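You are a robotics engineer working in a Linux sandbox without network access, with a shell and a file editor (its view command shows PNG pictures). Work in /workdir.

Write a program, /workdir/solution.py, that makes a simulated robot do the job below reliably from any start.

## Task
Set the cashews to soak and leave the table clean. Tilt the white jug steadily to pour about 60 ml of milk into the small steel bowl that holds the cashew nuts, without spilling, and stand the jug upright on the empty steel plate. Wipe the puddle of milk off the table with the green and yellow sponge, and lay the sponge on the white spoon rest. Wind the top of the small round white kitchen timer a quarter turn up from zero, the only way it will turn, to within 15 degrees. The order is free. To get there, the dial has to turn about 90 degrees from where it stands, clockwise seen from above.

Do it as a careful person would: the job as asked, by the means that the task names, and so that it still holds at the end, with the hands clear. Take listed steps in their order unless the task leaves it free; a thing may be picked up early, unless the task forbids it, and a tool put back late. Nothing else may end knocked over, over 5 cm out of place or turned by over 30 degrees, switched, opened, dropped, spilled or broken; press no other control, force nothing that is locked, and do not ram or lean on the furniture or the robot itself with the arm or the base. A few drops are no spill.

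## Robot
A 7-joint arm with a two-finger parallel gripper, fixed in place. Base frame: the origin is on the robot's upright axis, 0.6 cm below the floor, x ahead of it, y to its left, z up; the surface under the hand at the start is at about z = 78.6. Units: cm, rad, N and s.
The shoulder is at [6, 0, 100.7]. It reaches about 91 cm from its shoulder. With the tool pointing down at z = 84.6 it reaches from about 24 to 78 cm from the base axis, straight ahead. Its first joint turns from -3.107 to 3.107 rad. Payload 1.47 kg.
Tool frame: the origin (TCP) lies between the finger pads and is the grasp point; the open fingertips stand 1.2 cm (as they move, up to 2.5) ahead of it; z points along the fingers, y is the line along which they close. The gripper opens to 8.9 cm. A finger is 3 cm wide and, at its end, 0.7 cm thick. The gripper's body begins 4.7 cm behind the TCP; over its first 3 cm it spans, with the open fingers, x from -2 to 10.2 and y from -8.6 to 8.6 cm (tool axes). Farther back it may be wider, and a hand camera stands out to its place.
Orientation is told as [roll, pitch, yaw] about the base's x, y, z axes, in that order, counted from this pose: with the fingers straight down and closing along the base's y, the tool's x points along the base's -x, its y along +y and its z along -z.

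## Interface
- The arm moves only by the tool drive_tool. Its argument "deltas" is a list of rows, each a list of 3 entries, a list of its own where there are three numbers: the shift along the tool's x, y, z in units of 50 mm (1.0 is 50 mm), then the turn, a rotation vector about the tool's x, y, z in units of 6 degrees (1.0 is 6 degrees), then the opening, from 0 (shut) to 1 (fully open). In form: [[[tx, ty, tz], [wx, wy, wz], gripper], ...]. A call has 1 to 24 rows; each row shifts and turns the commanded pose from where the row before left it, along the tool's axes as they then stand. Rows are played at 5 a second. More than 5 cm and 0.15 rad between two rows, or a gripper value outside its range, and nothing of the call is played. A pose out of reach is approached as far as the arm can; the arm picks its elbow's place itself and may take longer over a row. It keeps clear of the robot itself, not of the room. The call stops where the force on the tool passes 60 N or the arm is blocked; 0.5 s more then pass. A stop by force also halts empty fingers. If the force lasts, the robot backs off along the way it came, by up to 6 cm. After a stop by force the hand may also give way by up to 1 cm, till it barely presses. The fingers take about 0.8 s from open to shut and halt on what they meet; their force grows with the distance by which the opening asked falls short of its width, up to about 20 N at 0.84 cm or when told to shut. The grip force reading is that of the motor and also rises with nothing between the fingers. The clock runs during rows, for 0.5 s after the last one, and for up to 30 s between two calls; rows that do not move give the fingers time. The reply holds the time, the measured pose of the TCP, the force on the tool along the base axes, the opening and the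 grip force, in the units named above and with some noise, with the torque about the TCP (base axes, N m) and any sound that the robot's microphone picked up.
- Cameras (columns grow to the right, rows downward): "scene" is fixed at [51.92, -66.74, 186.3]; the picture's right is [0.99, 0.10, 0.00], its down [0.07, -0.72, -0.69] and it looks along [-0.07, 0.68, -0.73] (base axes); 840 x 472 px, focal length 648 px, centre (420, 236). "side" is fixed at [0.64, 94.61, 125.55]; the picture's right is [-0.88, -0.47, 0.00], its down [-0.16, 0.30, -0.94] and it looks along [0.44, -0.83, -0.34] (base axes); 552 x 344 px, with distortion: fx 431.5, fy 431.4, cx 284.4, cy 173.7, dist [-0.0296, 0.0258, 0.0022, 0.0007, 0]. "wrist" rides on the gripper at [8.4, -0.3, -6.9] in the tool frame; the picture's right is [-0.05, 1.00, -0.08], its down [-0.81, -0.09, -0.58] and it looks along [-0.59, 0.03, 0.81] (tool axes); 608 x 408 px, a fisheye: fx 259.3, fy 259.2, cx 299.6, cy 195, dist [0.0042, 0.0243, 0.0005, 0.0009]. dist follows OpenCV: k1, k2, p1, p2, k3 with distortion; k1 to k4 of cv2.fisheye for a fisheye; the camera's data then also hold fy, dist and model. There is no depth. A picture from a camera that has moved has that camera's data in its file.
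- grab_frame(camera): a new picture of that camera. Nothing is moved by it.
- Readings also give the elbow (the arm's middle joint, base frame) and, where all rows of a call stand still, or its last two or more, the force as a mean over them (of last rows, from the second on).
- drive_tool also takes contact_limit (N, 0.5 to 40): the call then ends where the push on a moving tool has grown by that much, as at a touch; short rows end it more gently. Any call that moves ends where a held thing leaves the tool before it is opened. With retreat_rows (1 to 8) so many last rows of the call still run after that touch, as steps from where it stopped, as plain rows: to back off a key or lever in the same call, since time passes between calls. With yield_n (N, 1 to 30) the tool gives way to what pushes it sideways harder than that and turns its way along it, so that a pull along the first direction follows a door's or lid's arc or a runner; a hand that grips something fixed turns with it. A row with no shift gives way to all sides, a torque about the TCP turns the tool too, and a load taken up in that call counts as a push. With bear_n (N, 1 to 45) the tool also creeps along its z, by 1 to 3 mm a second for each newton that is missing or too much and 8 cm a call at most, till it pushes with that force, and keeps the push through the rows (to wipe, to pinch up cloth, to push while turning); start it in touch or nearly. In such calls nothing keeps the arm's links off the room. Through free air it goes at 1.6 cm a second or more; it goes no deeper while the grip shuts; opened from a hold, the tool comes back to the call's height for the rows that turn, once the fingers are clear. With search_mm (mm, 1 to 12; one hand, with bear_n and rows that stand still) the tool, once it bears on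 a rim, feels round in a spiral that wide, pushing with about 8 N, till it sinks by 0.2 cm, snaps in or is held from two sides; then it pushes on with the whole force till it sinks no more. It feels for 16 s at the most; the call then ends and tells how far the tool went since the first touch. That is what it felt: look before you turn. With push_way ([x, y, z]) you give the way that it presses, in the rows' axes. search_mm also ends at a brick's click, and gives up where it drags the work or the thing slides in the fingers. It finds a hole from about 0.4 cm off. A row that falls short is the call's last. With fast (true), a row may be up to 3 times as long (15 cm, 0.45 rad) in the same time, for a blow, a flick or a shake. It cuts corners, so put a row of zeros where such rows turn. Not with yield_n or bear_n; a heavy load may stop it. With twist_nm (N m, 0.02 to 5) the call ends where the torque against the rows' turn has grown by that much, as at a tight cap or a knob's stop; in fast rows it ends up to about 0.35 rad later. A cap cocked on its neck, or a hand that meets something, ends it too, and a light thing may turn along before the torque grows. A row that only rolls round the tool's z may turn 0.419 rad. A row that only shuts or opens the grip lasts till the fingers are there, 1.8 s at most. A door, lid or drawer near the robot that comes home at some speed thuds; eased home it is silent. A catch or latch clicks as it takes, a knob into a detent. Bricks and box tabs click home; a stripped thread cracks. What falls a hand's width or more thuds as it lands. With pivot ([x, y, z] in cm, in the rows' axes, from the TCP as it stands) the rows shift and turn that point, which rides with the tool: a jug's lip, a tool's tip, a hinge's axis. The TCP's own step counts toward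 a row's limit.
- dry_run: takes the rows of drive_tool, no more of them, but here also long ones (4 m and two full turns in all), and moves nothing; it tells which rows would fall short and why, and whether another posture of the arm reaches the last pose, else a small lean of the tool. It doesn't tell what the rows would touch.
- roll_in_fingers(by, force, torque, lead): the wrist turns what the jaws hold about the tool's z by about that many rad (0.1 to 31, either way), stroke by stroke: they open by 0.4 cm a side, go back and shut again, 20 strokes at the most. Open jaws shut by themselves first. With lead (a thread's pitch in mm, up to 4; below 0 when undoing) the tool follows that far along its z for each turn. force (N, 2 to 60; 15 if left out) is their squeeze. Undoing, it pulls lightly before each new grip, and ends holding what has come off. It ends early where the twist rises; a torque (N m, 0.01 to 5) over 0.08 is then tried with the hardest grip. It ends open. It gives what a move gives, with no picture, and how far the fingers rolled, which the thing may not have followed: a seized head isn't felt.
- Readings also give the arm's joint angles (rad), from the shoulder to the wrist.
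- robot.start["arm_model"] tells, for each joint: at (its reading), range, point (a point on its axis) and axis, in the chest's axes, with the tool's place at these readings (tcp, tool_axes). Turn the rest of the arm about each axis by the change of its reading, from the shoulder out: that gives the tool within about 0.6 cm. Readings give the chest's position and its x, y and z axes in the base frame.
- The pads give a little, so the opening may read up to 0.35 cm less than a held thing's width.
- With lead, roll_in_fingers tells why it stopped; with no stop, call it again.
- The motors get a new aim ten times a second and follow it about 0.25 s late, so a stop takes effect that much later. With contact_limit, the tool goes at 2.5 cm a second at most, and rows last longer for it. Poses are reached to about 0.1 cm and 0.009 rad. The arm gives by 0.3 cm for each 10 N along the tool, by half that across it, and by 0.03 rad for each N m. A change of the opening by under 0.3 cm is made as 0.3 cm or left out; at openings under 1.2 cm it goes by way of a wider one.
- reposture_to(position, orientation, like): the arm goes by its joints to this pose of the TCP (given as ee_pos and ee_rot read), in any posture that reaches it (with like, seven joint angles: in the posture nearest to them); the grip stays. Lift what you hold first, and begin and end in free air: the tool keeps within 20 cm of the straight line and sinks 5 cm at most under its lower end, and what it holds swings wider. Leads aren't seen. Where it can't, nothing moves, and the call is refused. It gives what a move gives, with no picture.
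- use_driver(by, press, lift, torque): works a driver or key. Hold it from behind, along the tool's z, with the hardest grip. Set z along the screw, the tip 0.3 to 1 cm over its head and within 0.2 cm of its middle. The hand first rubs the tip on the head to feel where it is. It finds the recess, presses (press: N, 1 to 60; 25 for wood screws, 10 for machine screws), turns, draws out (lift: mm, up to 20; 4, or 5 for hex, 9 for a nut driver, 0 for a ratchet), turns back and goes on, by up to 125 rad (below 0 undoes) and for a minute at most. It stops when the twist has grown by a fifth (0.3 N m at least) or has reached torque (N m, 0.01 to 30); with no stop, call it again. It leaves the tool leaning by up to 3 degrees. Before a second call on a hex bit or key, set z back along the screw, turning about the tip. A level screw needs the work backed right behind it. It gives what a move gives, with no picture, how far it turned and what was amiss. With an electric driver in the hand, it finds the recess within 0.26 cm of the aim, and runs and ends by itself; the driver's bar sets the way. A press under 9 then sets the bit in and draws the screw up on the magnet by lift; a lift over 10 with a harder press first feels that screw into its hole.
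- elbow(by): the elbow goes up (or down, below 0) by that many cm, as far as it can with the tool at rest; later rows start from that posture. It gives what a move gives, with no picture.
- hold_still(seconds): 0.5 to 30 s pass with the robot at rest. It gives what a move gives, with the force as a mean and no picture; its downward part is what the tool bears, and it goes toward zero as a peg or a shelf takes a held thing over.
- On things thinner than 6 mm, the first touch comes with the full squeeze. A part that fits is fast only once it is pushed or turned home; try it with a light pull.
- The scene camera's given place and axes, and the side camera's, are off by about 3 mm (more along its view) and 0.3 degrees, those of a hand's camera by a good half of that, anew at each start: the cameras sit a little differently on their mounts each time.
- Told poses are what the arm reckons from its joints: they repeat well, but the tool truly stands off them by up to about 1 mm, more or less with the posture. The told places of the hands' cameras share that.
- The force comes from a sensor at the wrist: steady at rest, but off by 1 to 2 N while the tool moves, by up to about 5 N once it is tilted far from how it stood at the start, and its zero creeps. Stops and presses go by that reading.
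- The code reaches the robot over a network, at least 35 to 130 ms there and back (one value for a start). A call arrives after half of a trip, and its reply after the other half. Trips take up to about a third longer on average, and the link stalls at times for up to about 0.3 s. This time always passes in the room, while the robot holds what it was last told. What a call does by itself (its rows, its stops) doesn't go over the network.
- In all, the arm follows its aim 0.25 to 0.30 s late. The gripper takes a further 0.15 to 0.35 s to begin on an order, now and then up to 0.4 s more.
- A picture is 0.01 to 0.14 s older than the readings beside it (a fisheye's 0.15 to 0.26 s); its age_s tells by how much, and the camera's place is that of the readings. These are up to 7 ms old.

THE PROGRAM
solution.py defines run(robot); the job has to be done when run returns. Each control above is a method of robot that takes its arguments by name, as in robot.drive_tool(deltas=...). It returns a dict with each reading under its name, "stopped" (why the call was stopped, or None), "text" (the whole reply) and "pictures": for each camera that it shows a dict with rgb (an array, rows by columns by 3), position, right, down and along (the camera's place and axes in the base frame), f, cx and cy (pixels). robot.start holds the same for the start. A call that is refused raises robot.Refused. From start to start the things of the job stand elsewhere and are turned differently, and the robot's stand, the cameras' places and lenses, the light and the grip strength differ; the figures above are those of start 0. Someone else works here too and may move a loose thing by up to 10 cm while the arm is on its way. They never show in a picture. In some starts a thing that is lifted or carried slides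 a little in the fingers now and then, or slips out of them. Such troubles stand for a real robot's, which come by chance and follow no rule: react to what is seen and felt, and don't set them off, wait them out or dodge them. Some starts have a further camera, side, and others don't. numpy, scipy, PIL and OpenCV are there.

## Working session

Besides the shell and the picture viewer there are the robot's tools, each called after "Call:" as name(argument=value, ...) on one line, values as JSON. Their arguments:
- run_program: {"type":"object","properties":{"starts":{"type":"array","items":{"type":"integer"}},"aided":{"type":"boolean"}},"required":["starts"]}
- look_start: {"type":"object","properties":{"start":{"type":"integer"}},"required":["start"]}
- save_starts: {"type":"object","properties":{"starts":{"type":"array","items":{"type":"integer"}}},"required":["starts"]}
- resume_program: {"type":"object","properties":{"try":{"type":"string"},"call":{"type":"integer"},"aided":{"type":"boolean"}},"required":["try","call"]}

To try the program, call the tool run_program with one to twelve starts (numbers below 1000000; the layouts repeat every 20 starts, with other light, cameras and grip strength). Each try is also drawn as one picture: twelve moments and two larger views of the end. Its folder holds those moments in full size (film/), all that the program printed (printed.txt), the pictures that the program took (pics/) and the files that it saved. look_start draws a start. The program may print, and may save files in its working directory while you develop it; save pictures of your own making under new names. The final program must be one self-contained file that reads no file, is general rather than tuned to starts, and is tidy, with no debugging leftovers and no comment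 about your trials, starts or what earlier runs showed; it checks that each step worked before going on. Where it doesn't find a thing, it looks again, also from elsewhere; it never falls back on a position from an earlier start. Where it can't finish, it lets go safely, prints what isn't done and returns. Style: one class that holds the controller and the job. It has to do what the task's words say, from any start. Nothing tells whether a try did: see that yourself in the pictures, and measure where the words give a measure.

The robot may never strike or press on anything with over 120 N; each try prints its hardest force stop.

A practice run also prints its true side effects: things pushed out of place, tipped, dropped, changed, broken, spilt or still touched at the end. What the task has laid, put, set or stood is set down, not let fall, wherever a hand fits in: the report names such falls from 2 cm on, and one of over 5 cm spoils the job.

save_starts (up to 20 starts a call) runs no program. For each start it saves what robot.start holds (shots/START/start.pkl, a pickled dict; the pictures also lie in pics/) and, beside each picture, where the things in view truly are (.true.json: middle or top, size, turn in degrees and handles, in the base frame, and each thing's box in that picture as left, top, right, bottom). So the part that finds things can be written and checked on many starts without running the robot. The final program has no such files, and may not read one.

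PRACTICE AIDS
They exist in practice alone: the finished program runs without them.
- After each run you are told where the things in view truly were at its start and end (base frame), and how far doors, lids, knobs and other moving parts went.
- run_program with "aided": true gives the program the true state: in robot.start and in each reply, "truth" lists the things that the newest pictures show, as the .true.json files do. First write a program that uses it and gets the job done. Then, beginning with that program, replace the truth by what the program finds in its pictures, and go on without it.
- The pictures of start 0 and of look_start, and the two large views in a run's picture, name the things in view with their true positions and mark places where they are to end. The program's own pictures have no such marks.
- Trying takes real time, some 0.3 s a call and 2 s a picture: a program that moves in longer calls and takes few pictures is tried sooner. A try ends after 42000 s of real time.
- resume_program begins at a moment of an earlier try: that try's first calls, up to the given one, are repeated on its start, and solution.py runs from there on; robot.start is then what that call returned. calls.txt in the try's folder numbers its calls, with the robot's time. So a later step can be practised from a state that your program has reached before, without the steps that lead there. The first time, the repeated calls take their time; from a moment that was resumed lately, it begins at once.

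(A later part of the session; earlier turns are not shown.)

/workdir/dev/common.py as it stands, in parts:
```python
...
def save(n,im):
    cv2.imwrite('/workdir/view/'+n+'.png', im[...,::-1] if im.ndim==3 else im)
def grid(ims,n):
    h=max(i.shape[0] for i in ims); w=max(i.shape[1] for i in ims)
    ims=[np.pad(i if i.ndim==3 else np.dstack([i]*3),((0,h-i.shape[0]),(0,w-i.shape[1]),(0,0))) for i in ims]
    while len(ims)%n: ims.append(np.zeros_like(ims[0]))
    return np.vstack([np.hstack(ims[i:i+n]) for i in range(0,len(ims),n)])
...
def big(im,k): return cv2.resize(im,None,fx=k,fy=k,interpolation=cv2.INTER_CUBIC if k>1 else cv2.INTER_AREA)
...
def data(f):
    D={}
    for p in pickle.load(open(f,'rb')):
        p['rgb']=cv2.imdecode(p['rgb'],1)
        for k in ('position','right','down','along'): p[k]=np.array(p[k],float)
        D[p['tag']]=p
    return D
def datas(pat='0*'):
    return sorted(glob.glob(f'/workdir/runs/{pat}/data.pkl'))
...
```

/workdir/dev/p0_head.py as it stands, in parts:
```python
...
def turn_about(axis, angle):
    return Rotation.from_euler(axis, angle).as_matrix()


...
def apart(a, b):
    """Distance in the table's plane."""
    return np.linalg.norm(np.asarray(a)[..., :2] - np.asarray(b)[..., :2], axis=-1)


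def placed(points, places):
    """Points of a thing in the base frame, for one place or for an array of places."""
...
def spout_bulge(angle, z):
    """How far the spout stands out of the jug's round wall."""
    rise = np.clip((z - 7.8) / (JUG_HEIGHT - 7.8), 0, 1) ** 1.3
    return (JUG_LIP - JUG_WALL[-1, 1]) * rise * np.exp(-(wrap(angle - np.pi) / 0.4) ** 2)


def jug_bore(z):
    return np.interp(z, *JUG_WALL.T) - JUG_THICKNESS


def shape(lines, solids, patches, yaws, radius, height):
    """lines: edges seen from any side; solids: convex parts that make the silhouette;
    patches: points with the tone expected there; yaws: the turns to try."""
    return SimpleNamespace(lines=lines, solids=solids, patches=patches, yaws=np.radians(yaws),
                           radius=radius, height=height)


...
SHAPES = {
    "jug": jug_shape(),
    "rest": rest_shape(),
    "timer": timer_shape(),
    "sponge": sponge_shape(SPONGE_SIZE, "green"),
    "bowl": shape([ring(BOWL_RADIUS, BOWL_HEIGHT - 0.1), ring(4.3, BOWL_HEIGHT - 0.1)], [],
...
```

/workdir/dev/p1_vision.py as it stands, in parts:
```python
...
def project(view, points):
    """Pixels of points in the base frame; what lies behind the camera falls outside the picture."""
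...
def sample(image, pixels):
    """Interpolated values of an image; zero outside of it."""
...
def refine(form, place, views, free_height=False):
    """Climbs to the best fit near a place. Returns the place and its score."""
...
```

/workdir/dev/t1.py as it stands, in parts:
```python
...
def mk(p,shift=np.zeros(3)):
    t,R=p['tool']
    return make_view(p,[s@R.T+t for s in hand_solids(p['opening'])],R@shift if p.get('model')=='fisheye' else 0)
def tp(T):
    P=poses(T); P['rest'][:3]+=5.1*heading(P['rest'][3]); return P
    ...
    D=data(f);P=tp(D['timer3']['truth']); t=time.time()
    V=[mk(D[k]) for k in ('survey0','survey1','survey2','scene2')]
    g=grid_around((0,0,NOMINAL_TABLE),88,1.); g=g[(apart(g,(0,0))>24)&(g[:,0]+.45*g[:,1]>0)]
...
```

```bash
cd /workdir/dev; sed -i "s/'scene2'/'scene3'/" t1.py; time python t1.py
```

```text
20  jug 0.37 0.5 -1|0.08 res 0.71 0.5|0.24 tim 0.50 0.2|0.09 spo 0.51 0.3|0.09 bow 0.44 0.3|0.22 pla 0.49 0.3|- pud 0.27 0.9|0.27 5
21  jug 0.32 0.2 1|0.10 res 0.60 0.5|- tim 0.50 0.6|0.14 spo 0.45 0.3|0.17 bow 0.47 0.6|0.24 pla 0.51 0.8|- pud 0.28 0.9|0.20 5
22  jug 0.46 0.1 0|0.10 res 0.65 0.2|0.19 tim 0.46 0.1|0.15 spo 0.54 0.4|0.10 bow 0.49 0.1|0.28 pla 0.51 0.1|- pud 0.30 0.9|0.23 5
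23  jug 0.26 0.2 166|0.07 res 0.61 0.4|0.26 tim 0.40 0.7|0.11 spo 0.52 0.7|0.10 bow 0.35 0.1|0.21 pla 0.44 0.1|- pud 0.18 1.7|0.21 5
24  jug 0.42 0.2 1|- res 0.66 0.2|- tim 0.56 0.2|0.12 spo 0.53 0.2|0.07 bow 0.50 0.1|0.22 pla 0.50 0.1|- pud 0.33 0.3|0.23 5
25  jug 0.46 0.1 0|- res 0.55 0.2|- tim 0.61 0.3|0.17 spo 0.77 0.3|0.19 bow 0.50 0.2|0.19 pla 0.53 0.3|- pud 0.28 1.6|0.26 5
26  jug 0.25 0.3 -3|0.10 res 0.40 1.3|0.16 tim 0.38 0.6|0.11 spo 0.56 1.3|0.07 bow 0.37 0.8|0.20 pla 0.27 0.6|0.20 pud 0.19 1.6|0.31 5
27  jug 0.30 0.4 6|- res 0.49 0.5|- tim 0.44 1.1|0.12 spo 0.64 0.1|0.08 bow 0.31 0.2|0.19 pla 0.33 0.4|- pud 0.25 0.9|0.37 5
28  jug 0.36 0.4 -3|0.08 res 0.47 0.4|0.22 tim 0.42 0.3|0.17 spo 0.70 0.5|0.08 bow 0.42 0.8|0.21 pla 0.49 0.9|- pud 0.23 0.8|0.33 5
29  jug 0.37 0.6 2|0.20 res 0.46 0.7|0.26 tim 0.51 0.3|0.17 spo 0.66 0.5|0.08 bow 0.41 0.8|0.27 pla 0.48 0.9|0.17 pud 0.29 0.5|0.38 5
30  jug 0.47 0.1 2|- res 0.67 0.2|- tim 0.58 0.4|0.12 spo 0.73 0.1|0.09 bow 0.52 0.3|0.30 pla 0.47 0.2|- pud 0.28 0.5|0.21 5
31  jug 0.41 1.2 -1|0.20 res 0.44 0.2|0.20 tim 0.44 0.2|0.13 spo 0.53 0.4|0.11 bow 0.42 1.0|0.22 pla 0.50 1.3|- pud 0.21 1.4|0.35 5
real	1m1.686s
user	1m0.688s
sys	0m4.719s
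```

View /workdir/start0/pics/000_scene.png

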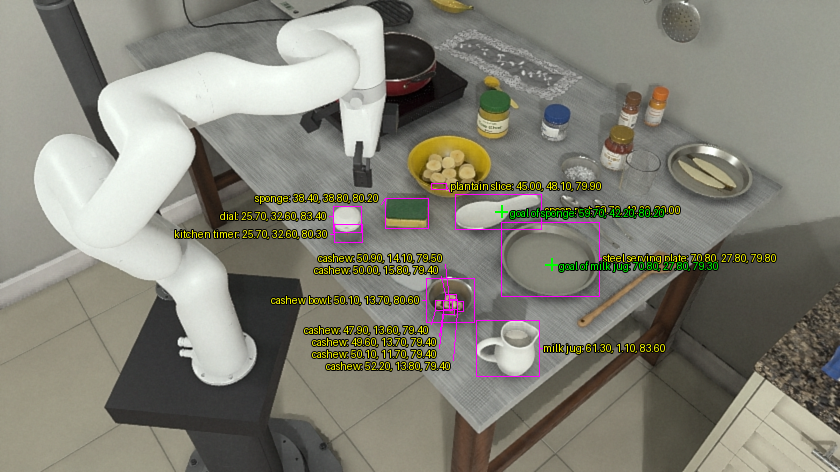

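Call:
run_program(starts=[32,33,34,35,36,37,38,39], aided=true)

```text
start 32: the program ran to its end; ended at 43 s after 41 calls; force stops 0; side effects: none; picture: runs/009_start32/film.png
truly, at the start (base frame, cm): milk jug middle [46.6, -6.6, 82.9], turned -75.0 degrees; cashew bowl middle [56.1, 3.5, 80.0], turned -59.0 degrees; steel serving plate middle [69.1, 14.6, 79.1], turned -61.0 degrees; sponge middle [30.7, 27.4, 79.5]; spoon rest middle [61.4, 31.0, 79.3], turned -147.0 degrees; dial middle [20.0, 44.7, 82.7], turned to 0.0 degrees (shut 0.0, open 355.0); kitchen timer middle [20.0, 44.7, 79.6], turned 97.0 degrees; power key middle [24.9, 56.8, 83.8], slid to -0.0 (shut 0.0, open 0.1); plantain slice middle [44.5, 45.0, 80.0]; plantain slice middle [45.5, 40.9, 79.7]; plantain slice middle [43.4, 43.0, 78.8]; plantain slice middle [45.4, 37.8, 79.3]; menu key middle [23.2, 58.8, 83.8], slid to -0.0 (shut 0.0, open 0.1); yellow bowl middle [48.1, 43.3, 80.5], turned -50.0 degrees; plantain slice middle [44.8, 48.0, 79.1]; plantain slice middle [48.1, 43.1, 78.9]
truly, at the end (base frame, cm): milk jug middle [46.6, -6.6, 82.9], turned -75.0 degrees; cashew bowl middle [56.1, 3.5, 80.0], turned -59.0 degrees; steel serving plate middle [69.1, 14.6, 79.1], turned -61.0 degrees; sponge middle [30.7, 27.4, 79.5]; spoon rest middle [61.4, 31.0, 79.3], turned -147.0 degrees; dial middle [20.0, 44.7, 82.7], turned to 0.0 degrees (shut 0.0, open 355.0); kitchen timer middle [20.0, 44.7, 79.6], turned 97.0 degrees; power key middle [24.9, 56.8, 83.8], slid to -0.0 (shut 0.0, open 0.1); menu key middle [23.2, 58.8, 83.8], slid to -0.0 (shut 0.0, open 0.1); up key middle [21.7, 60.6, 83.8], slid to -0.0 (shut 0.0, open 0.1); plantain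 slice middle [43.4, 43.0, 78.8]; plantain slice middle [44.5, 45.0, 80.0]; down key middle [14.4, 69.4, 83.8], slid to -0.0 (shut 0.0, open 0.1); plantain slice middle [44.8, 48.0, 79.1]; plantain slice middle [45.5, 40.9, 79.7]; plantain slice middle [45.4, 37.8, 79.3]
truly, parts that move: dial turns from 0 (shut) to 355 (open) degrees: 0 at the start, 0 to 0 on the way, 0 at the end; power key slides from 0 (shut) to 1 (open) mm: -0 at the start, -0 to -0 on the way, -0 at the end; menu key slides from 0 (shut) to 1 (open) mm: -0 at the start, -0 to -0 on the way, -0 at the end; up key slides from 0 (shut) to 1 (open) mm: -0 at the start, -0 to -0 on the way, -0 at the end; down key slides from 0 (shut) to 1 (open) mm: -0 at the start, -0 to -0 on the way, -0 at the end; timer key slides from 0 (shut) to 1 (open) mm: -0 at the start, -0 to -0 on the way, -0 at the end
jump [ 1.27  0.01 -0.    2.06 -0.    1.08 -2.1 ] 1.0891316003370806e-15 [1.073, 0.009, 0.195, 2.054, -0.002, 1.082, -2.098] None

start 33: the program ran to its end; ended at 48 s after 41 calls; force stops 0; side effects: none; picture: runs/009_start33/film.png
truly, at the start (base frame, cm): milk jug middle [47.9, -1.8, 83.2], turned 146.0 degrees; cashew bowl middle [59.3, 5.5, 80.3], turned -97.0 degrees; steel serving plate middle [68.2, 22.4, 79.4], turned -55.0 degrees; sponge middle [38.5, 36.0, 79.9]; spoon rest middle [60.3, 37.5, 79.7], turned -151.0 degrees; dial middle [26.9, 44.3, 83.0], turned to 0.0 degrees (shut 0.0, open 355.0); kitchen timer middle [26.9, 44.3, 80.0], turned 59.0 degrees; plantain slice middle [44.9, 43.6, 79.6]; plantain slice middle [44.8, 46.6, 80.0]; plantain slice middle [43.6, 50.7, 80.3]; plantain slice middle [42.7, 48.6, 79.2]; plantain slice middle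 [48.4, 45.3, 79.2]; yellow bowl middle [47.3, 49.2, 80.8], turned -47.0 degrees; plantain slice middle [47.3, 48.9, 79.2]; plantain slice middle [52.1, 45.5, 79.5]; plantain slice middle [51.8, 48.6, 80.2]
truly, at the end (base frame, cm): milk jug middle [47.9, -1.8, 83.2], turned 146.0 degrees; cashew bowl middle [59.3, 5.5, 80.3], turned -97.0 degrees; steel serving plate middle [68.2, 22.4, 79.4], turned -55.0 degrees; sponge middle [38.5, 36.0, 79.9]; spoon rest middle [60.3, 37.5, 79.7], turned -151.0 degrees; dial middle [26.9, 44.3, 83.0], turned to 0.0 degrees (shut 0.0, open 355.0); kitchen timer middle [26.9, 44.3, 80.0], turned 59.0 degrees; power key middle [23.4, 61.4, 84.2], slid to -0.0 (shut 0.0, open 0.1); plantain slice middle [42.7, 48.6, 79.2]; plantain slice middle [43.6, 50.7, 80.3]; plantain slice middle [44.8, 46.6, 80.0]; plantain slice middle [44.9, 43.6, 79.6]; menu key middle [21.7, 63.3, 84.2], slid to -0.0 (shut 0.0, open 0.1); plantain slice middle [43.8, 53.7, 79.4]; yellow bowl middle [47.3, 49.2, 80.8], turned -47.0 degrees; plantain slice middle [47.3, 48.9, 79.2]
truly, parts that move: dial turns from 0 (shut) to 355 (open) degrees: 0 at the start, 0 to 0 on the way, 0 at the end; power key slides from 0 (shut) to 1 (open) mm: -0 at the start, -0 to -0 on the way, -0 at the end; menu key slides from 0 (shut) to 1 (open) mm: -0 at the start, -0 to -0 on the way, -0 at the end; up key slides from 0 (shut) to 1 (open) mm: -0 at the start, -0 to -0 on the way, -0 at the end
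jump [ 0.84  0.04  0.    1.95 -0.    1.15  1.51] 7.542817743107204e-16 [0.787, 0.044, 0.052, 1.946, -0.005, 1.154, 1.511] None
jump [ 1.13  0.07  0.    1.97 -0.    1.1  -2.1 ] 9.48683563566345e-16 [0.984, 0.075, 0.15, 1.967, -0.014, 1.101, -2.091] None

start 34: the program ran to its end; ended at 49 s after 41 calls; force stops 0; side effects: none; picture: runs/009_start34/film.png
truly, at the start (base frame, cm): milk jug middle [57.5, -10.4, 82.7], turned 138.0 degrees; cashew bowl middle [54.1, 3.4, 79.8], turned 140.0 degrees; steel serving plate middle [68.5, 15.7, 78.9], turned -41.0 degrees; sponge middle [28.4, 23.1, 79.3]; spoon rest middle [59.8, 29.8, 79.1], turned -152.0 degrees; dial middle [8.4, 38.4, 82.5], turned to 0.0 degrees (shut 0.0, open 355.0); plantain slice middle [45.4, 39.1, 79.1]; plantain slice middle [45.5, 42.2, 79.5]; plantain slice middle [49.0, 40.7, 78.7]; plantain slice middle [43.5, 44.3, 78.6]; plantain slice middle [44.5, 46.3, 79.8]; yellow bowl middle [48.1, 44.6, 80.3], turned -51.0 degrees; plantain slice middle [52.7, 40.7, 79.0]; plantain slice middle [48.1, 44.4, 78.7]; plantain slice middle [52.6, 43.8, 79.7]; plantain slice middle [48.1, 48.1, 79.3]
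truly, at the end (base frame, cm): milk jug middle [57.5, -10.4, 82.7], turned 138.0 degrees; cashew bowl middle [54.1, 3.4, 79.8], turned 140.0 degrees; steel serving plate middle [68.5, 15.7, 78.9], turned -41.0 degrees; sponge middle [28.4, 23.1, 79.3]; spoon rest middle [59.8, 29.8, 79.1], turned -152.0 degrees; dial middle [8.4, 38.4, 82.5], turned to 0.0 degrees (shut 0.0, open 355.0); kitchen timer middle [8.4, 38.4, 79.4], turned -28.0 degrees; power key middle [25.1, 58.3, 83.6], slid to -0.0 (shut 0.0, open 0.1); menu key middle [23.4, 60.3, 83.6], slid to -0.0 (shut 0.0, open 0.1); up key middle [21.9, 62.2, 83.6], slid to -0.0 (shut 0.0, open 0.1); down key middle [14.7, 71.0, 83.6], slid to -0.0 (shut 0.0, open 0.1); timer key middle [13.2, 72.8, 83.6], slid to -0.0 (shut 0.0, open 0.1); plantain slice middle [43.5, 44.3, 78.6]; lock key middle [11.6, 74.7, 83.6], slid to -0.0 (shut 0.0, open 0.1); plantain slice middle [44.5, 46.3, 79.8]; plantain slice middle [45.4, 39.1, 79.1]
truly, parts that move: dial turns from 0 (shut) to 355 (open) degrees: 0 at the start, 0 to 0 on the way, 0 at the end; power key slides from 0 (shut) to 1 (open) mm: -0 at the start, -0 to -0 on the way, -0 at the end; menu key slides from 0 (shut) to 1 (open) mm: -0 at the start, -0 to -0 on the way, -0 at the end; up key slides from 0 (shut) to 1 (open) mm: -0 at the start, -0 to -0 on the way, -0 at the end; down key slides from 0 (shut) to 1 (open) mm: -0 at the start, -0 to -0 on the way, -0 at the end; timer key slides from 0 (shut) to 1 (open) mm: -0 at the start, -0 to -0 on the way, -0 at the end; lock key slides from 0 (shut) to 1 (open) mm: -0 at the start, -0 to -0 on the way, -0 at the end
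jump [-0.21  0.17  0.02  1.8  -0.    1.17 -2.6 ] 1.18542578143718e-15 [-0.157, 0.173, -0.044, 1.798, 0.009, 1.169, -2.615] None

start 35: the program ran to its end; ended at 45 s after 41 calls; force stops 0; side effects: none; picture: runs/009_start35/film.png
truly, at the start (base frame, cm): milk jug middle [50.5, -1.2, 83.4], turned 13.0 degrees; cashew bowl middle [56.0, 11.5, 80.5], turned -153.0 degrees; steel serving plate middle [74.1, 21.1, 79.6], turned -38.0 degrees; sponge middle [30.7, 25.8, 80.0]; spoon rest middle [62.7, 36.0, 79.8], turned -139.0 degrees; dial middle [19.4, 54.7, 83.2], turned to 0.0 degrees (shut 0.0, open 355.0); power key middle [27.8, 62.1, 84.3], slid to -0.0 (shut 0.0, open 0.1); menu key middle [26.2, 64.1, 84.3], slid to -0.0 (shut 0.0, open 0.1); kitchen timer middle [19.4, 54.7, 80.1], turned 29.0 degrees; up key middle [24.6, 65.9, 84.3], slid to -0.0 (shut 0.0, open 0.1); plantain slice middle [47.4, 50.2, 80.5]; plantain slice middle [46.3, 48.2, 79.3]; plantain slice middle [48.3, 46.1, 80.2]; plantain slice middle [48.3, 43.0, 79.8]; down key middle [17.3, 74.7, 84.3], slid to -0.0 (shut 0.0, open 0.1); plantain slice middle [47.7, 53.2, 79.6]
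truly, at the end (base frame, cm): milk jug middle [50.5, -1.2, 83.4], turned 13.0 degrees; cashew bowl middle [56.0, 11.5, 80.5], turned -153.0 degrees; steel serving plate middle [74.1, 21.1, 79.6], turned -38.0 degrees; sponge middle [30.7, 25.8, 80.0]; spoon rest middle [62.7, 36.0, 79.8], turned -139.0 degrees; dial middle [19.4, 54.7, 83.2], turned to 0.0 degrees (shut 0.0, open 355.0); kitchen timer middle [19.4, 54.7, 80.1], turned 29.0 degrees; power key middle [27.8, 62.1, 84.3], slid to -0.0 (shut 0.0, open 0.1); menu key middle [26.2, 64.1, 84.3], slid to -0.0 (shut 0.0, open 0.1); up key middle [24.6, 65.9, 84.3], slid to -0.0 (shut 0.0, open 0.1); timer key middle [15.9, 76.5, 84.3], slid to -0.0 (shut 0.0, open 0.1); lock key middle [14.3, 78.4, 84.3], slid to -0.0 (shut 0.0, open 0.1); plantain slice middle [46.3, 48.2, 79.3]; plantain slice middle [47.4, 50.2, 80.5]; plantain slice middle [47.7, 53.2, 79.6]; induction cooker middle [32.7, 80.6, 81.4], turned -50.0 degrees
truly, parts that move: dial turns from 0 (shut) to 355 (open) degrees: 0 at the start, 0 to 0 on the way, 0 at the end; power key slides from 0 (shut) to 1 (open) mm: -0 at the start, -0 to -0 on the way, -0 at the end; menu key slides from 0 (shut) to 1 (open) mm: -0 at the start, -0 to -0 on the way, -0 at the end; up key slides from 0 (shut) to 1 (open) mm: -0 at the start, -0 to -0 on the way, -0 at the end; down key slides from 0 (shut) to 1 (open) mm: -0 at the start, -0 to -0 on the way, -0 at the end; timer key slides from 0 (shut) to 1 (open) mm: -0 at the start, -0 to -0 on the way, -0 at the end; lock key slides from 0 (shut) to 1 (open) mm: -0 at the start, -0 to -0 on the way, -0 at the end

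start 36: the program ran to its end; ended at 46 s after 41 calls; force stops 0; side effects: none; picture: runs/009_start36/film.png
truly, at the start (base frame, cm): milk jug middle [53.2, -2.6, 83.8], turned -94.0 degrees; cashew bowl middle [51.1, 17.8, 80.8], turned 145.0 degrees; steel serving plate middle [67.7, 28.2, 80.0], turned -51.0 degrees; sponge middle [23.2, 41.2, 80.4]; spoon rest middle [57.1, 41.1, 80.2], turned -136.0 degrees; dial middle [5.3, 45.3, 83.5], turned to 0.0 degrees (shut 0.0, open 355.0); cashew middle [49.3, 19.0, 79.6], turned 163.0 degrees; cashew middle [50.0, 16.2, 79.6], turned -103.0 degrees; cashew middle [50.7, 18.1, 79.6], turned 172.0 degrees; cashew middle [52.0, 17.6, 79.7], turned -11.0 degrees; cashew middle [52.3, 19.5, 79.6], turned 77.0 degrees; cashew middle [52.9, 16.7, 79.6], turned -14.0 degrees
truly, at the end (base frame, cm): milk jug middle [53.2, -2.6, 83.8], turned -94.0 degrees; cashew bowl middle [51.1, 17.8, 80.8], turned 145.0 degrees; steel serving plate middle [67.7, 28.2, 80.0], turned -51.0 degrees; sponge middle [23.2, 41.2, 80.4]; spoon rest middle [57.1, 41.1, 80.2], turned -136.0 degrees; dial middle [5.3, 45.3, 83.5], turned to 0.0 degrees (shut 0.0, open 355.0); kitchen timer middle [5.3, 45.3, 80.5], turned 35.0 degrees; power key middle [18.8, 64.1, 84.7], slid to -0.0 (shut 0.0, open 0.1); menu key middle [16.9, 65.8, 84.7], slid to -0.0 (shut 0.0, open 0.1); up key middle [15.1, 67.5, 84.7], slid to -0.0 (shut 0.0, open 0.1); down key middle [6.8, 75.2, 84.7], slid to -0.0 (shut 0.0, open 0.1); timer key middle [5.1, 76.8, 84.7], slid to -0.0 (shut 0.0, open 0.1); lock key middle [3.2, 78.5, 84.7], slid to -0.0 (shut 0.0, open 0.1); plantain slice middle [39.0, 52.8, 79.7]; plantain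 slice middle [39.8, 54.9, 80.8]; plantain slice middle [41.3, 50.9, 80.5]
truly, parts that move: dial turns from 0 (shut) to 355 (open) degrees: 0 at the start, 0 to 0 on the way, 0 at the end; power key slides from 0 (shut) to 1 (open) mm: -0 at the start, -0 to -0 on the way, -0 at the end; menu key slides from 0 (shut) to 1 (open) mm: -0 at the start, -0 to -0 on the way, -0 at the end; up key slides from 0 (shut) to 1 (open) mm: -0 at the start, -0 to -0 on the way, -0 at the end; down key slides from 0 (shut) to 1 (open) mm: -0 at the start, -0 to -0 on the way, -0 at the end; timer key slides from 0 (shut) to 1 (open) mm: -0 at the start, -0 to -0 on the way, -0 at the end; lock key slides from 0 (shut) to 1 (open) mm: -0 at the start, -0 to -0 on the way, -0 at the end
jump [-0.06 -0.   -0.    1.98 -0.    1.16  1.58] 1.08898495123716e-15 [0.005, 0.0, -0.066, 1.977, 0.002, 1.166, 1.585] None
jump [ 1.18 -0.09 -0.    2.08 -0.    1.15 -0.82] 7.903157311515818e-16 [1.087, -0.089, 0.086, 2.077, 0.007, 1.155, -0.826] None
jump [ 1.59 -0.05 -0.    2.1  -0.    1.1  -2.1 ] 8.583074171987551e-16 [1.522, -0.052, 0.066, 2.096, 0.0, 1.098, -2.1] None

start 37: the program ran to its end; ended at 42 s after 41 calls; force stops 0; side effects: none; picture: runs/009_start37/film.png
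truly, at the start (base frame, cm): milk jug middle [61.9, -9.2, 83.6], turned 58.0 degrees; cashew bowl middle [51.9, -0.1, 80.6], turned -115.0 degrees; steel serving plate middle [75.5, 13.3, 79.8], turned -62.0 degrees; sponge middle [39.1, 25.0, 80.2]; spoon rest middle [64.7, 28.9, 80.0], turned -141.0 degrees; dial middle [12.1, 34.2, 83.3], turned to 0.0 degrees (shut 0.0, open 355.0); cashew middle [50.0, 0.8, 79.4], turned 176.0 degrees; cashew middle [51.9, 0.8, 79.5], turned 88.0 degrees; cashew middle [52.7, 1.9, 79.4], turned 85.0 degrees; cashew middle [51.7, -0.6, 79.4], turned -88.0 degrees; cashew middle [51.1, -2.1, 79.4], turned -98.0 degrees; cashew middle [53.7, -0.9, 79.4], turned -3.0 degrees; plantain slice middle [50.5, 36.1, 79.9]; plantain slice middle [50.6, 39.1, 80.3]; plantain slice middle [54.1, 37.6, 79.5]; plantain slice middle [48.6, 41.3, 79.5]
truly, at the end (base frame, cm): milk jug middle [61.9, -9.2, 83.6], turned 58.0 degrees; cashew bowl middle [51.9, -0.1, 80.6], turned -115.0 degrees; steel serving plate middle [75.5, 13.3, 79.8], turned -62.0 degrees; sponge middle [39.1, 25.0, 80.2]; spoon rest middle [64.7, 28.9, 80.0], turned -141.0 degrees; dial middle [12.1, 34.2, 83.3], turned to 0.0 degrees (shut 0.0, open 355.0); kitchen timer middle [12.1, 34.2, 80.3], turned -72.0 degrees; menu key middle [28.7, 57.5, 84.5], slid to -0.0 (shut 0.0, open 0.1); up key middle [27.2, 59.4, 84.5], slid to -0.0 (shut 0.0, open 0.1); down key middle [20.1, 68.3, 84.5], slid to -0.0 (shut 0.0, open 0.1); timer key middle [18.7, 70.1, 84.5], slid to -0.0 (shut 0.0, open 0.1); plantain slice middle [48.6, 41.3, 79.5]; lock key middle [17.1, 72.1, 84.5], slid to -0.0 (shut 0.0, open 0.1); plantain slice middle [50.5, 36.1, 79.9]; plantain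 slice middle [49.7, 43.3, 80.6]; plantain slice middle [50.6, 39.1, 80.3]
truly, parts that move: dial turns from 0 (shut) to 355 (open) degrees: 0 at the start, 0 to 0 on the way, 0 at the end; power key slides from 0 (shut) to 1 (open) mm: -0 at the start, -0 to -0 on the way, -0 at the end; menu key slides from 0 (shut) to 1 (open) mm: -0 at the start, -0 to -0 on the way, -0 at the end; up key slides from 0 (shut) to 1 (open) mm: -0 at the start, -0 to -0 on the way, -0 at the end; down key slides from 0 (shut) to 1 (open) mm: -0 at the start, -0 to -0 on the way, -0 at the end; timer key slides from 0 (shut) to 1 (open) mm: -0 at the start, -0 to -0 on the way, -0 at the end; lock key slides from 0 (shut) to 1 (open) mm: -0 at the start, -0 to -0 on the way, -0 at the end
jump [ 1.39 -0.41  0.    2.45  0.    1.11 -2.1 ] 7.941423798242776e-16 [1.344, -0.415, 0.044, 2.449, 0.023, 1.105, -2.124] None

start 38: the program ran to its end; ended at 49 s after 41 calls; force stops 0; side effects: none; picture: runs/009_start38/film.png
truly, at the start (base frame, cm): milk jug middle [45.5, -35.9, 82.1], turned 142.0 degrees; cashew bowl middle [33.4, -19.7, 79.2], turned -160.0 degrees; steel serving plate middle [63.3, -23.0, 78.3], turned -100.0 degrees; sponge middle [45.9, 7.1, 78.8]; spoon rest middle [66.3, -5.4, 78.6], turned -171.0 degrees; dial middle [29.2, 26.0, 81.9], turned to 0.0 degrees (shut 0.0, open 355.0); kitchen timer middle [29.2, 26.0, 78.9], turned 94.0 degrees; power key middle [53.7, 37.2, 83.1], slid to -0.0 (shut 0.0, open 0.1); menu key middle [53.6, 39.8, 83.1], slid to -0.0 (shut 0.0, open 0.1); up key middle [53.5, 42.2, 83.1], slid to -0.0 (shut 0.0, open 0.1); plantain slice middle [60.3, 15.1, 78.1]; plantain slice middle [62.4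, 16.0, 79.2]; plantain slice middle [60.7, 12.1, 78.9]; plantain slice middle [58.9, 9.7, 78.5]; plantain slice middle [64.4, 18.2, 78.3]; yellow bowl middle [64.2, 12.5, 79.7], turned -87.0 degrees
truly, at the end (base frame, cm): milk jug middle [45.5, -35.9, 82.1], turned 142.0 degrees; cashew bowl middle [33.4, -19.7, 79.2], turned -160.0 degrees; steel serving plate middle [63.3, -23.0, 78.3], turned -100.0 degrees; sponge middle [45.9, 7.1, 78.8]; spoon rest middle [66.3, -5.4, 78.6], turned -171.0 degrees; dial middle [29.2, 26.0, 81.9], turned to 0.0 degrees (shut 0.0, open 355.0); kitchen timer middle [29.2, 26.0, 78.9], turned 94.0 degrees; power key middle [53.7, 37.2, 83.1], slid to -0.0 (shut 0.0, open 0.1); menu key middle [53.6, 39.8, 83.1], slid to -0.0 (shut 0.0, open 0.1); up key middle [53.5, 42.2, 83.1], slid to -0.0 (shut 0.0, open 0.1); plantain slice middle [60.3, 15.1, 78.1]; plantain slice middle [58.9, 9.7, 78.5]; plantain slice middle [60.7, 12.1, 78.9]; plantain slice middle [62.4, 16.0, 79.2]; down key middle [52.8, 53.6, 83.1], slid to -0.0 (shut 0.0, open 0.1); plantain slice middle [64.4, 18.2, 78.3]
truly, parts that move: dial turns from 0 (shut) to 355 (open) degrees: 0 at the start, 0 to 0 on the way, 0 at the end; power key slides from 0 (shut) to 1 (open) mm: -0 at the start, -0 to -0 on the way, -0 at the end; menu key slides from 0 (shut) to 1 (open) mm: -0 at the start, -0 to -0 on the way, -0 at the end; up key slides from 0 (shut) to 1 (open) mm: -0 at the start, -0 to -0 on the way, -0 at the end; down key slides from 0 (shut) to 1 (open) mm: -0 at the start, -0 to -0 on the way, -0 at the end; timer key slides from 0 (shut) to 1 (open) mm: -0 at the start, -0 to -0 on the way, -0 at the end

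start 39: the program ran to its end; ended at 43 s after 41 calls; force stops 0; side effects: none; picture: runs/009_start39/film.png
truly, at the start (base frame, cm): milk jug middle [46.2, -4.1, 83.9], turned 138.0 degrees; cashew bowl middle [47.0, 15.0, 80.9], turned 34.0 degrees; steel serving plate middle [64.1, 26.9, 80.1], turned -44.0 degrees; sponge middle [26.3, 42.5, 80.5]; spoon rest middle [54.6, 41.0, 80.3], turned -152.0 degrees; dial middle [10.8, 37.5, 83.6], turned to 0.0 degrees (shut 0.0, open 355.0); plantain slice middle [37.7, 46.1, 80.2]; plantain slice middle [37.3, 49.1, 80.6]; plantain slice middle [41.0, 48.1, 79.8]; plantain slice middle [35.0, 51.0, 79.8]; plantain slice middle [35.9, 53.1, 80.9]; yellow bowl middle [39.6, 51.9, 81.4], turned -43.0 degrees; plantain slice middle [44.6, 48.5, 80.1]; plantain slice middle [39.7, 51.7, 79.9]; kitchen timer middle [10.8, 37.5, 80.6], turned 9.0 degrees; plantain slice middle [44.2, 51.7, 80.9]
truly, at the end (base frame, cm): milk jug middle [46.2, -4.1, 83.9], turned 138.0 degrees; cashew bowl middle [47.0, 15.0, 80.9], turned 34.0 degrees; steel serving plate middle [64.1, 26.9, 80.1], turned -44.0 degrees; sponge middle [26.3, 42.5, 80.5]; spoon rest middle [54.6, 41.0, 80.3], turned -152.0 degrees; dial middle [10.8, 37.5, 83.6], turned to 0.0 degrees (shut 0.0, open 355.0); kitchen timer middle [10.8, 37.5, 80.6], turned 9.0 degrees; power key middle [15.0, 62.5, 84.8], slid to -0.0 (shut 0.0, open 0.1); menu key middle [13.1, 64.3, 84.8], slid to -0.0 (shut 0.0, open 0.1); up key middle [11.4, 65.9, 84.8], slid to -0.0 (shut 0.0, open 0.1); plantain slice middle [35.0, 51.0, 79.8]; plantain slice middle [37.7, 46.1, 80.2]; plantain slice middle [37.3, 49.1, 80.6]; plantain slice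 middle [35.9, 53.1, 80.9]; plantain slice middle [35.8, 56.1, 80.0]; plantain slice middle [41.0, 48.1, 79.8]
truly, parts that move: dial turns from 0 (shut) to 355 (open) degrees: 0 at the start, 0 to 0 on the way, 0 at the end; power key slides from 0 (shut) to 1 (open) mm: -0 at the start, -0 to -0 on the way, -0 at the end; menu key slides from 0 (shut) to 1 (open) mm: -0 at the start, -0 to -0 on the way, -0 at the end; up key slides from 0 (shut) to 1 (open) mm: -0 at the start, -0 to -0 on the way, -0 at the end
jump [ 1.13 -0.01 -0.    1.99 -0.    1.16 -0.64] 5.160003336461317e-16 [0.908, -0.007, 0.216, 1.984, 0.0, 1.166, -0.639] None
```

```bash
cd /workdir/dev; cat > t2.py <<'EOF'
from t1 import *
ims=[]
for f in datas():
    D=data(f);P=tp(D['jug4']['truth']); P0=tp(D['survey0']['truth']); P1=tp(D['timer3']['truth'])
    o=' '.join('MOVED %s'%k for k in P0 if k in P1 and apart(P0[k],P1[k])>.3)
    for tags in (['jug0'],['jug1'],['jug2'],['jug4'],['jug1','jug2','jug3','jug4']):
        V=[mk(D[k]) for k in tags]
        p,s=refine(SHAPES['jug'],P['jug'],V,True)
        e=p-P['jug']; R=turn_about('z',P['jug'][3]); e[:3]=R.T@e[:3]
        o+=' | %5.2f %5.2f %5.2f %4.1f s%.2f'%(*e[:3],np.degrees(e[3]),s)
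        if tags==['jug2']:
            u=project(V[0],p[:3]+[0,0,8]).astype(int); ims.append(V[0].rgb[max(0,u[1]-90):u[1]+90,u[0]-100:u[0]+100])
    print(f[-11:-9],o)
save('a',big(grid(ims,5),1.4))
EOF
python t2.py
```

```text
20  | -0.13  0.16  0.36  0.5 s0.66 |  0.58  0.18  0.16  0.0 s0.70 |  0.58  0.18  0.08  0.0 s0.61 |  0.57  0.15 -0.04  0.0 s0.60 |  0.53  0.16  0.04  0.0 s0.60
21  | -0.03 -0.12  0.36  0.9 s0.82 |  0.02  0.08  0.36  0.9 s0.85 | -0.04  0.01  0.24  0.9 s0.81 | -0.02  0.09  0.28  0.5 s0.77 | -0.07  0.06  0.28  0.9 s0.72
22  |  0.20  0.04  0.24  0.5 s0.77 |  0.20 -0.04  0.24  0.5 s0.82 |  0.20  0.16  0.28  0.5 s0.76 |  0.08 -0.08  0.12  0.5 s0.78 |  0.16 -0.08  0.16  0.5 s0.58
23  |  0.00 -0.11  0.12  0.5 s0.79 |  0.03 -0.08  0.28  0.5 s0.84 |  0.06 -0.17  0.28  0.5 s0.82 |  0.01 -0.17  0.16  0.5 s0.77 |  0.00 -0.11  0.16  0.0 s0.67
24  | -0.08  0.24  0.44  0.5 s0.63 | -0.01 -0.06  0.52  0.0 s0.65 |  0.04 -0.12  0.36  0.0 s0.62 | -0.23 -0.23  0.28  0.0 s0.49 |  0.02 -0.09  0.36  0.0 s0.50
25  |  0.28 -0.26  0.20  0.9 s0.64 |  0.38  0.21  0.40 -0.5 s0.69 |  0.45  0.25  0.32 -0.9 s0.65 |  0.33  0.14  0.52 -0.5 s0.59 |  0.44  0.20  0.52 -0.5 s0.57
26  |  0.11 -0.20 -0.16 -0.5 s0.75 | -0.05 -0.20 -0.16  0.5 s0.75 | -0.05 -0.24 -0.20  0.5 s0.69 | -0.21 -0.27 -0.28  0.5 s0.62 | -0.05 -0.24 -0.16  0.5 s0.65
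27  |  0.08  0.14 -0.32 -1.8 s0.61 |  0.16 -0.00  0.24  0.0 s0.64 |  0.10  0.06  0.00  0.5 s0.53 |  0.16  0.12  0.32  0.0 s0.60 |  0.15  0.08  0.28  0.0 s0.51
28  |  0.04  0.15  0.16 -1.8 s0.44 |  0.14  0.04  0.24  0.0 s0.79 |  0.15 -0.04  0.12  0.0 s0.74 |  0.05  0.03  0.16  0.0 s0.65 |  0.13  0.01  0.16  0.0 s0.66
29  | -0.01  0.16 -0.48  1.4 s0.61 |  0.19  0.06 -0.08  0.0 s0.80 |  0.17  0.14  0.00  0.0 s0.72 |  0.20  0.02 -0.12  0.5 s0.70 |  0.19  0.06 -0.12  0.5 s0.66
30  |  0.01  0.06  0.32  0.5 s0.79 |  0.25  0.26  0.36  0.5 s0.80 |  0.27  0.17  0.28  0.5 s0.77 |  0.24  0.15  0.36  0.5 s0.73 |  0.27  0.17  0.36  0.5 s0.71
31  |  0.03  0.03  0.12 -0.5 s0.78 | -0.03  0.28 -0.44 -0.9 s0.61 | -0.07  0.16 -0.20 -0.5 s0.59 | -0.02  0.23 -0.32 -0.9 s0.58 | -0.02  0.23 -0.20 -0.9 s0.57
32  |  0.08  0.14  0.48 -0.5 s0.80 |  0.28  0.13  0.40  0.0 s0.86 |  0.21  0.15  0.20 -0.5 s0.75 |  0.22  0.06  0.36 -0.5 s0.77 |  0.20  0.11  0.24 -0.5 s0.65
33  |  0.09  0.01  0.16  1.8 s0.60 |  0.17 -0.03  0.60  0.5 s0.65 |  0.04 -0.07  0.28  0.9 s0.54 |  0.10 -0.08  0.52  0.0 s0.56 |  0.10 -0.08  0.36  0.5 s0.52
34  | -0.06  0.00  0.68  0.5 s0.68 |  0.39 -0.08  0.52  0.0 s0.66 |  0.51 -0.03  0.36  0.0 s0.61 |  0.51 -0.08  0.40  0.0 s0.56 |  0.48 -0.05  0.44  0.0 s0.54
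35  |  0.29  0.01  0.48 -0.0 s0.72 |  0.36  0.12  0.24  0.0 s0.71 |  0.46  0.02  0.32  0.0 s0.64 |  0.24  0.15  0.24 -0.5 s0.63 |  0.40  0.11  0.28  0.0 s0.54
36  |  0.31  0.22  0.24  0.0 s0.79 |  0.62 -0.24  0.08  0.5 s0.82 |  0.46 -0.25  0.00  0.0 s0.80 |  0.50 -0.25  0.00  0.5 s0.78 |  0.54 -0.24  0.04  0.0 s0.75
37  |  0.10 -0.08  0.20 -0.5 s0.70 |  0.02  0.20 -0.04  0.0 s0.61 |  0.05  0.22 -0.28  0.0 s0.53 | -0.14  0.15 -0.20  0.0 s0.56 | -0.08  0.14 -0.24  0.5 s0.54
38  |  0.15 -0.13 -0.04  2.3 s0.63 |  0.16  0.12  0.40  0.0 s0.74 |  0.23  0.03  0.32  0.5 s0.70 |  0.07  0.11  0.44  0.5 s0.57 |  0.18  0.09  0.48  0.0 s0.59
39  |  0.20  0.02  0.04  0.9 s0.56 |  0.26  0.07  0.08 -0.9 s0.57 |  0.34  0.04  0.20 -0.9 s0.56 |  0.13 -0.15  0.08  0.0 s0.51 |  0.34  0.04  0.28 -0.9 s0.51
```

View /workdir/view/a.png

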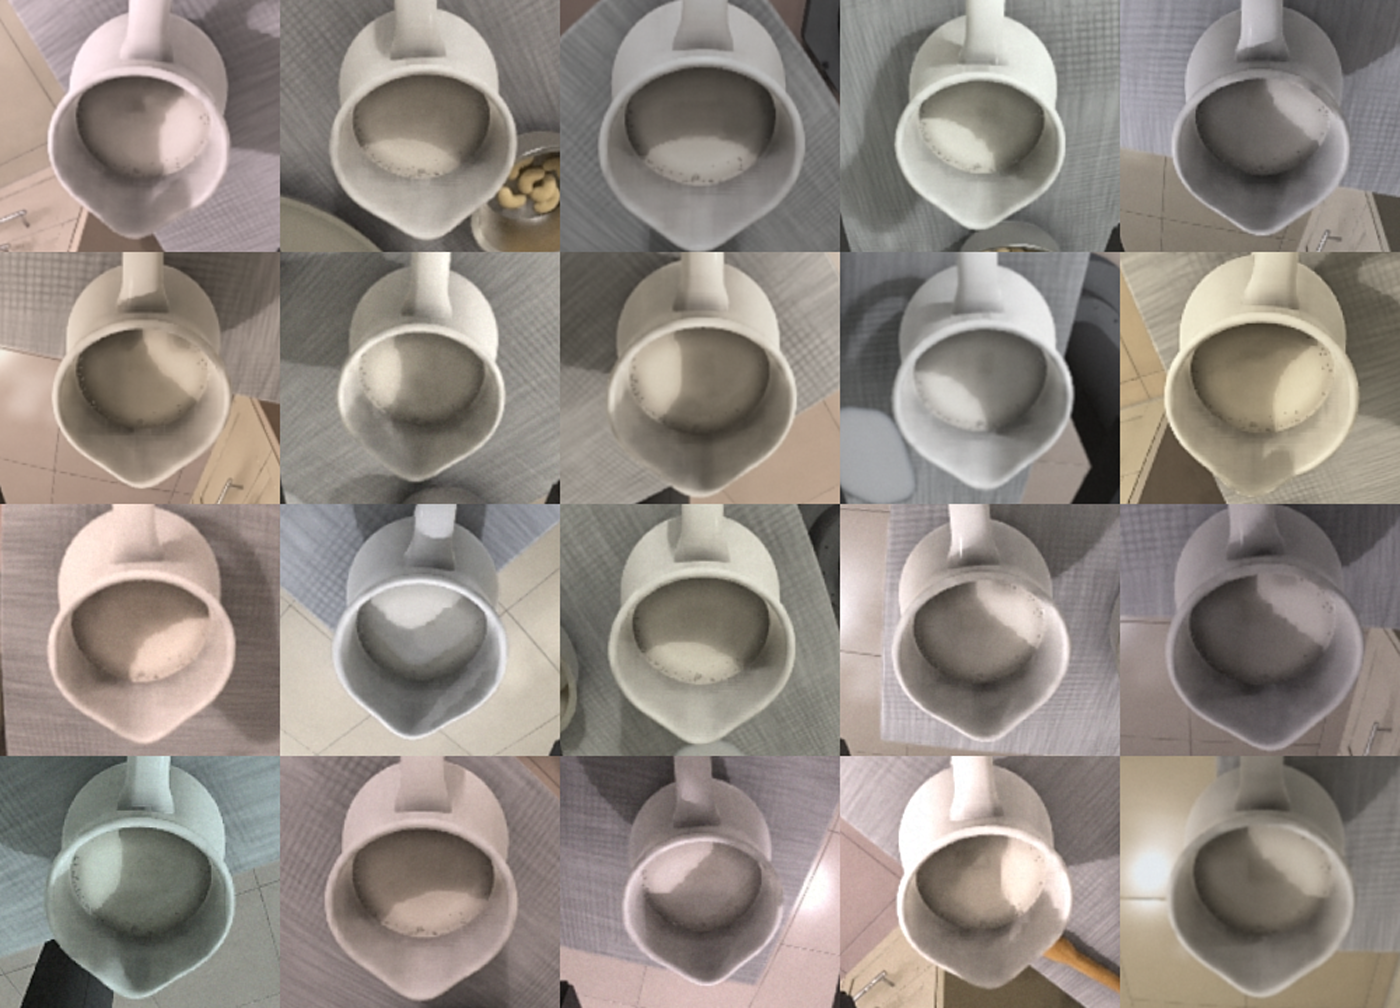

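```bash
cd /workdir/dev; cat > t3.py <<'EOF'
from t1 import *
ims=[]
H=np.arange(10,4.5,-.04); A=np.pi+np.linspace(-1.6,1.6,130)
W=np.stack([(jug_bore(H)[:,None]+spout_bulge(A[None],H[:,None]))*f(A) for f in (np.cos,np.sin)]+[H[:,None]+0*A],-1)
for f in datas():
    D=data(f);P=tp(D['jug4']['truth']); row=[]
    for tag in ('jug2','jug4'):
        v=mk(D[tag]); p,s=refine(SHAPES['jug'],P['jug'],[v],True)
        u=sample(v.log,project(v,placed(W.reshape(-1,3),p)).reshape(W.shape[:2]+(2,)))
        u=u-u.mean((0,1)); u=np.uint8(np.clip(128+u*300,0,255))
        for h in range(5,10): u[np.abs(H-h).argmin(),:4]=(255,0,0)
        row.append(u)
    ims.append(np.pad(np.hstack(row),((0,4),(0,6),(0,0))))
save('a',big(grid(ims,4),1.4))
EOF
python t3.py
```

```text
(no output)
```

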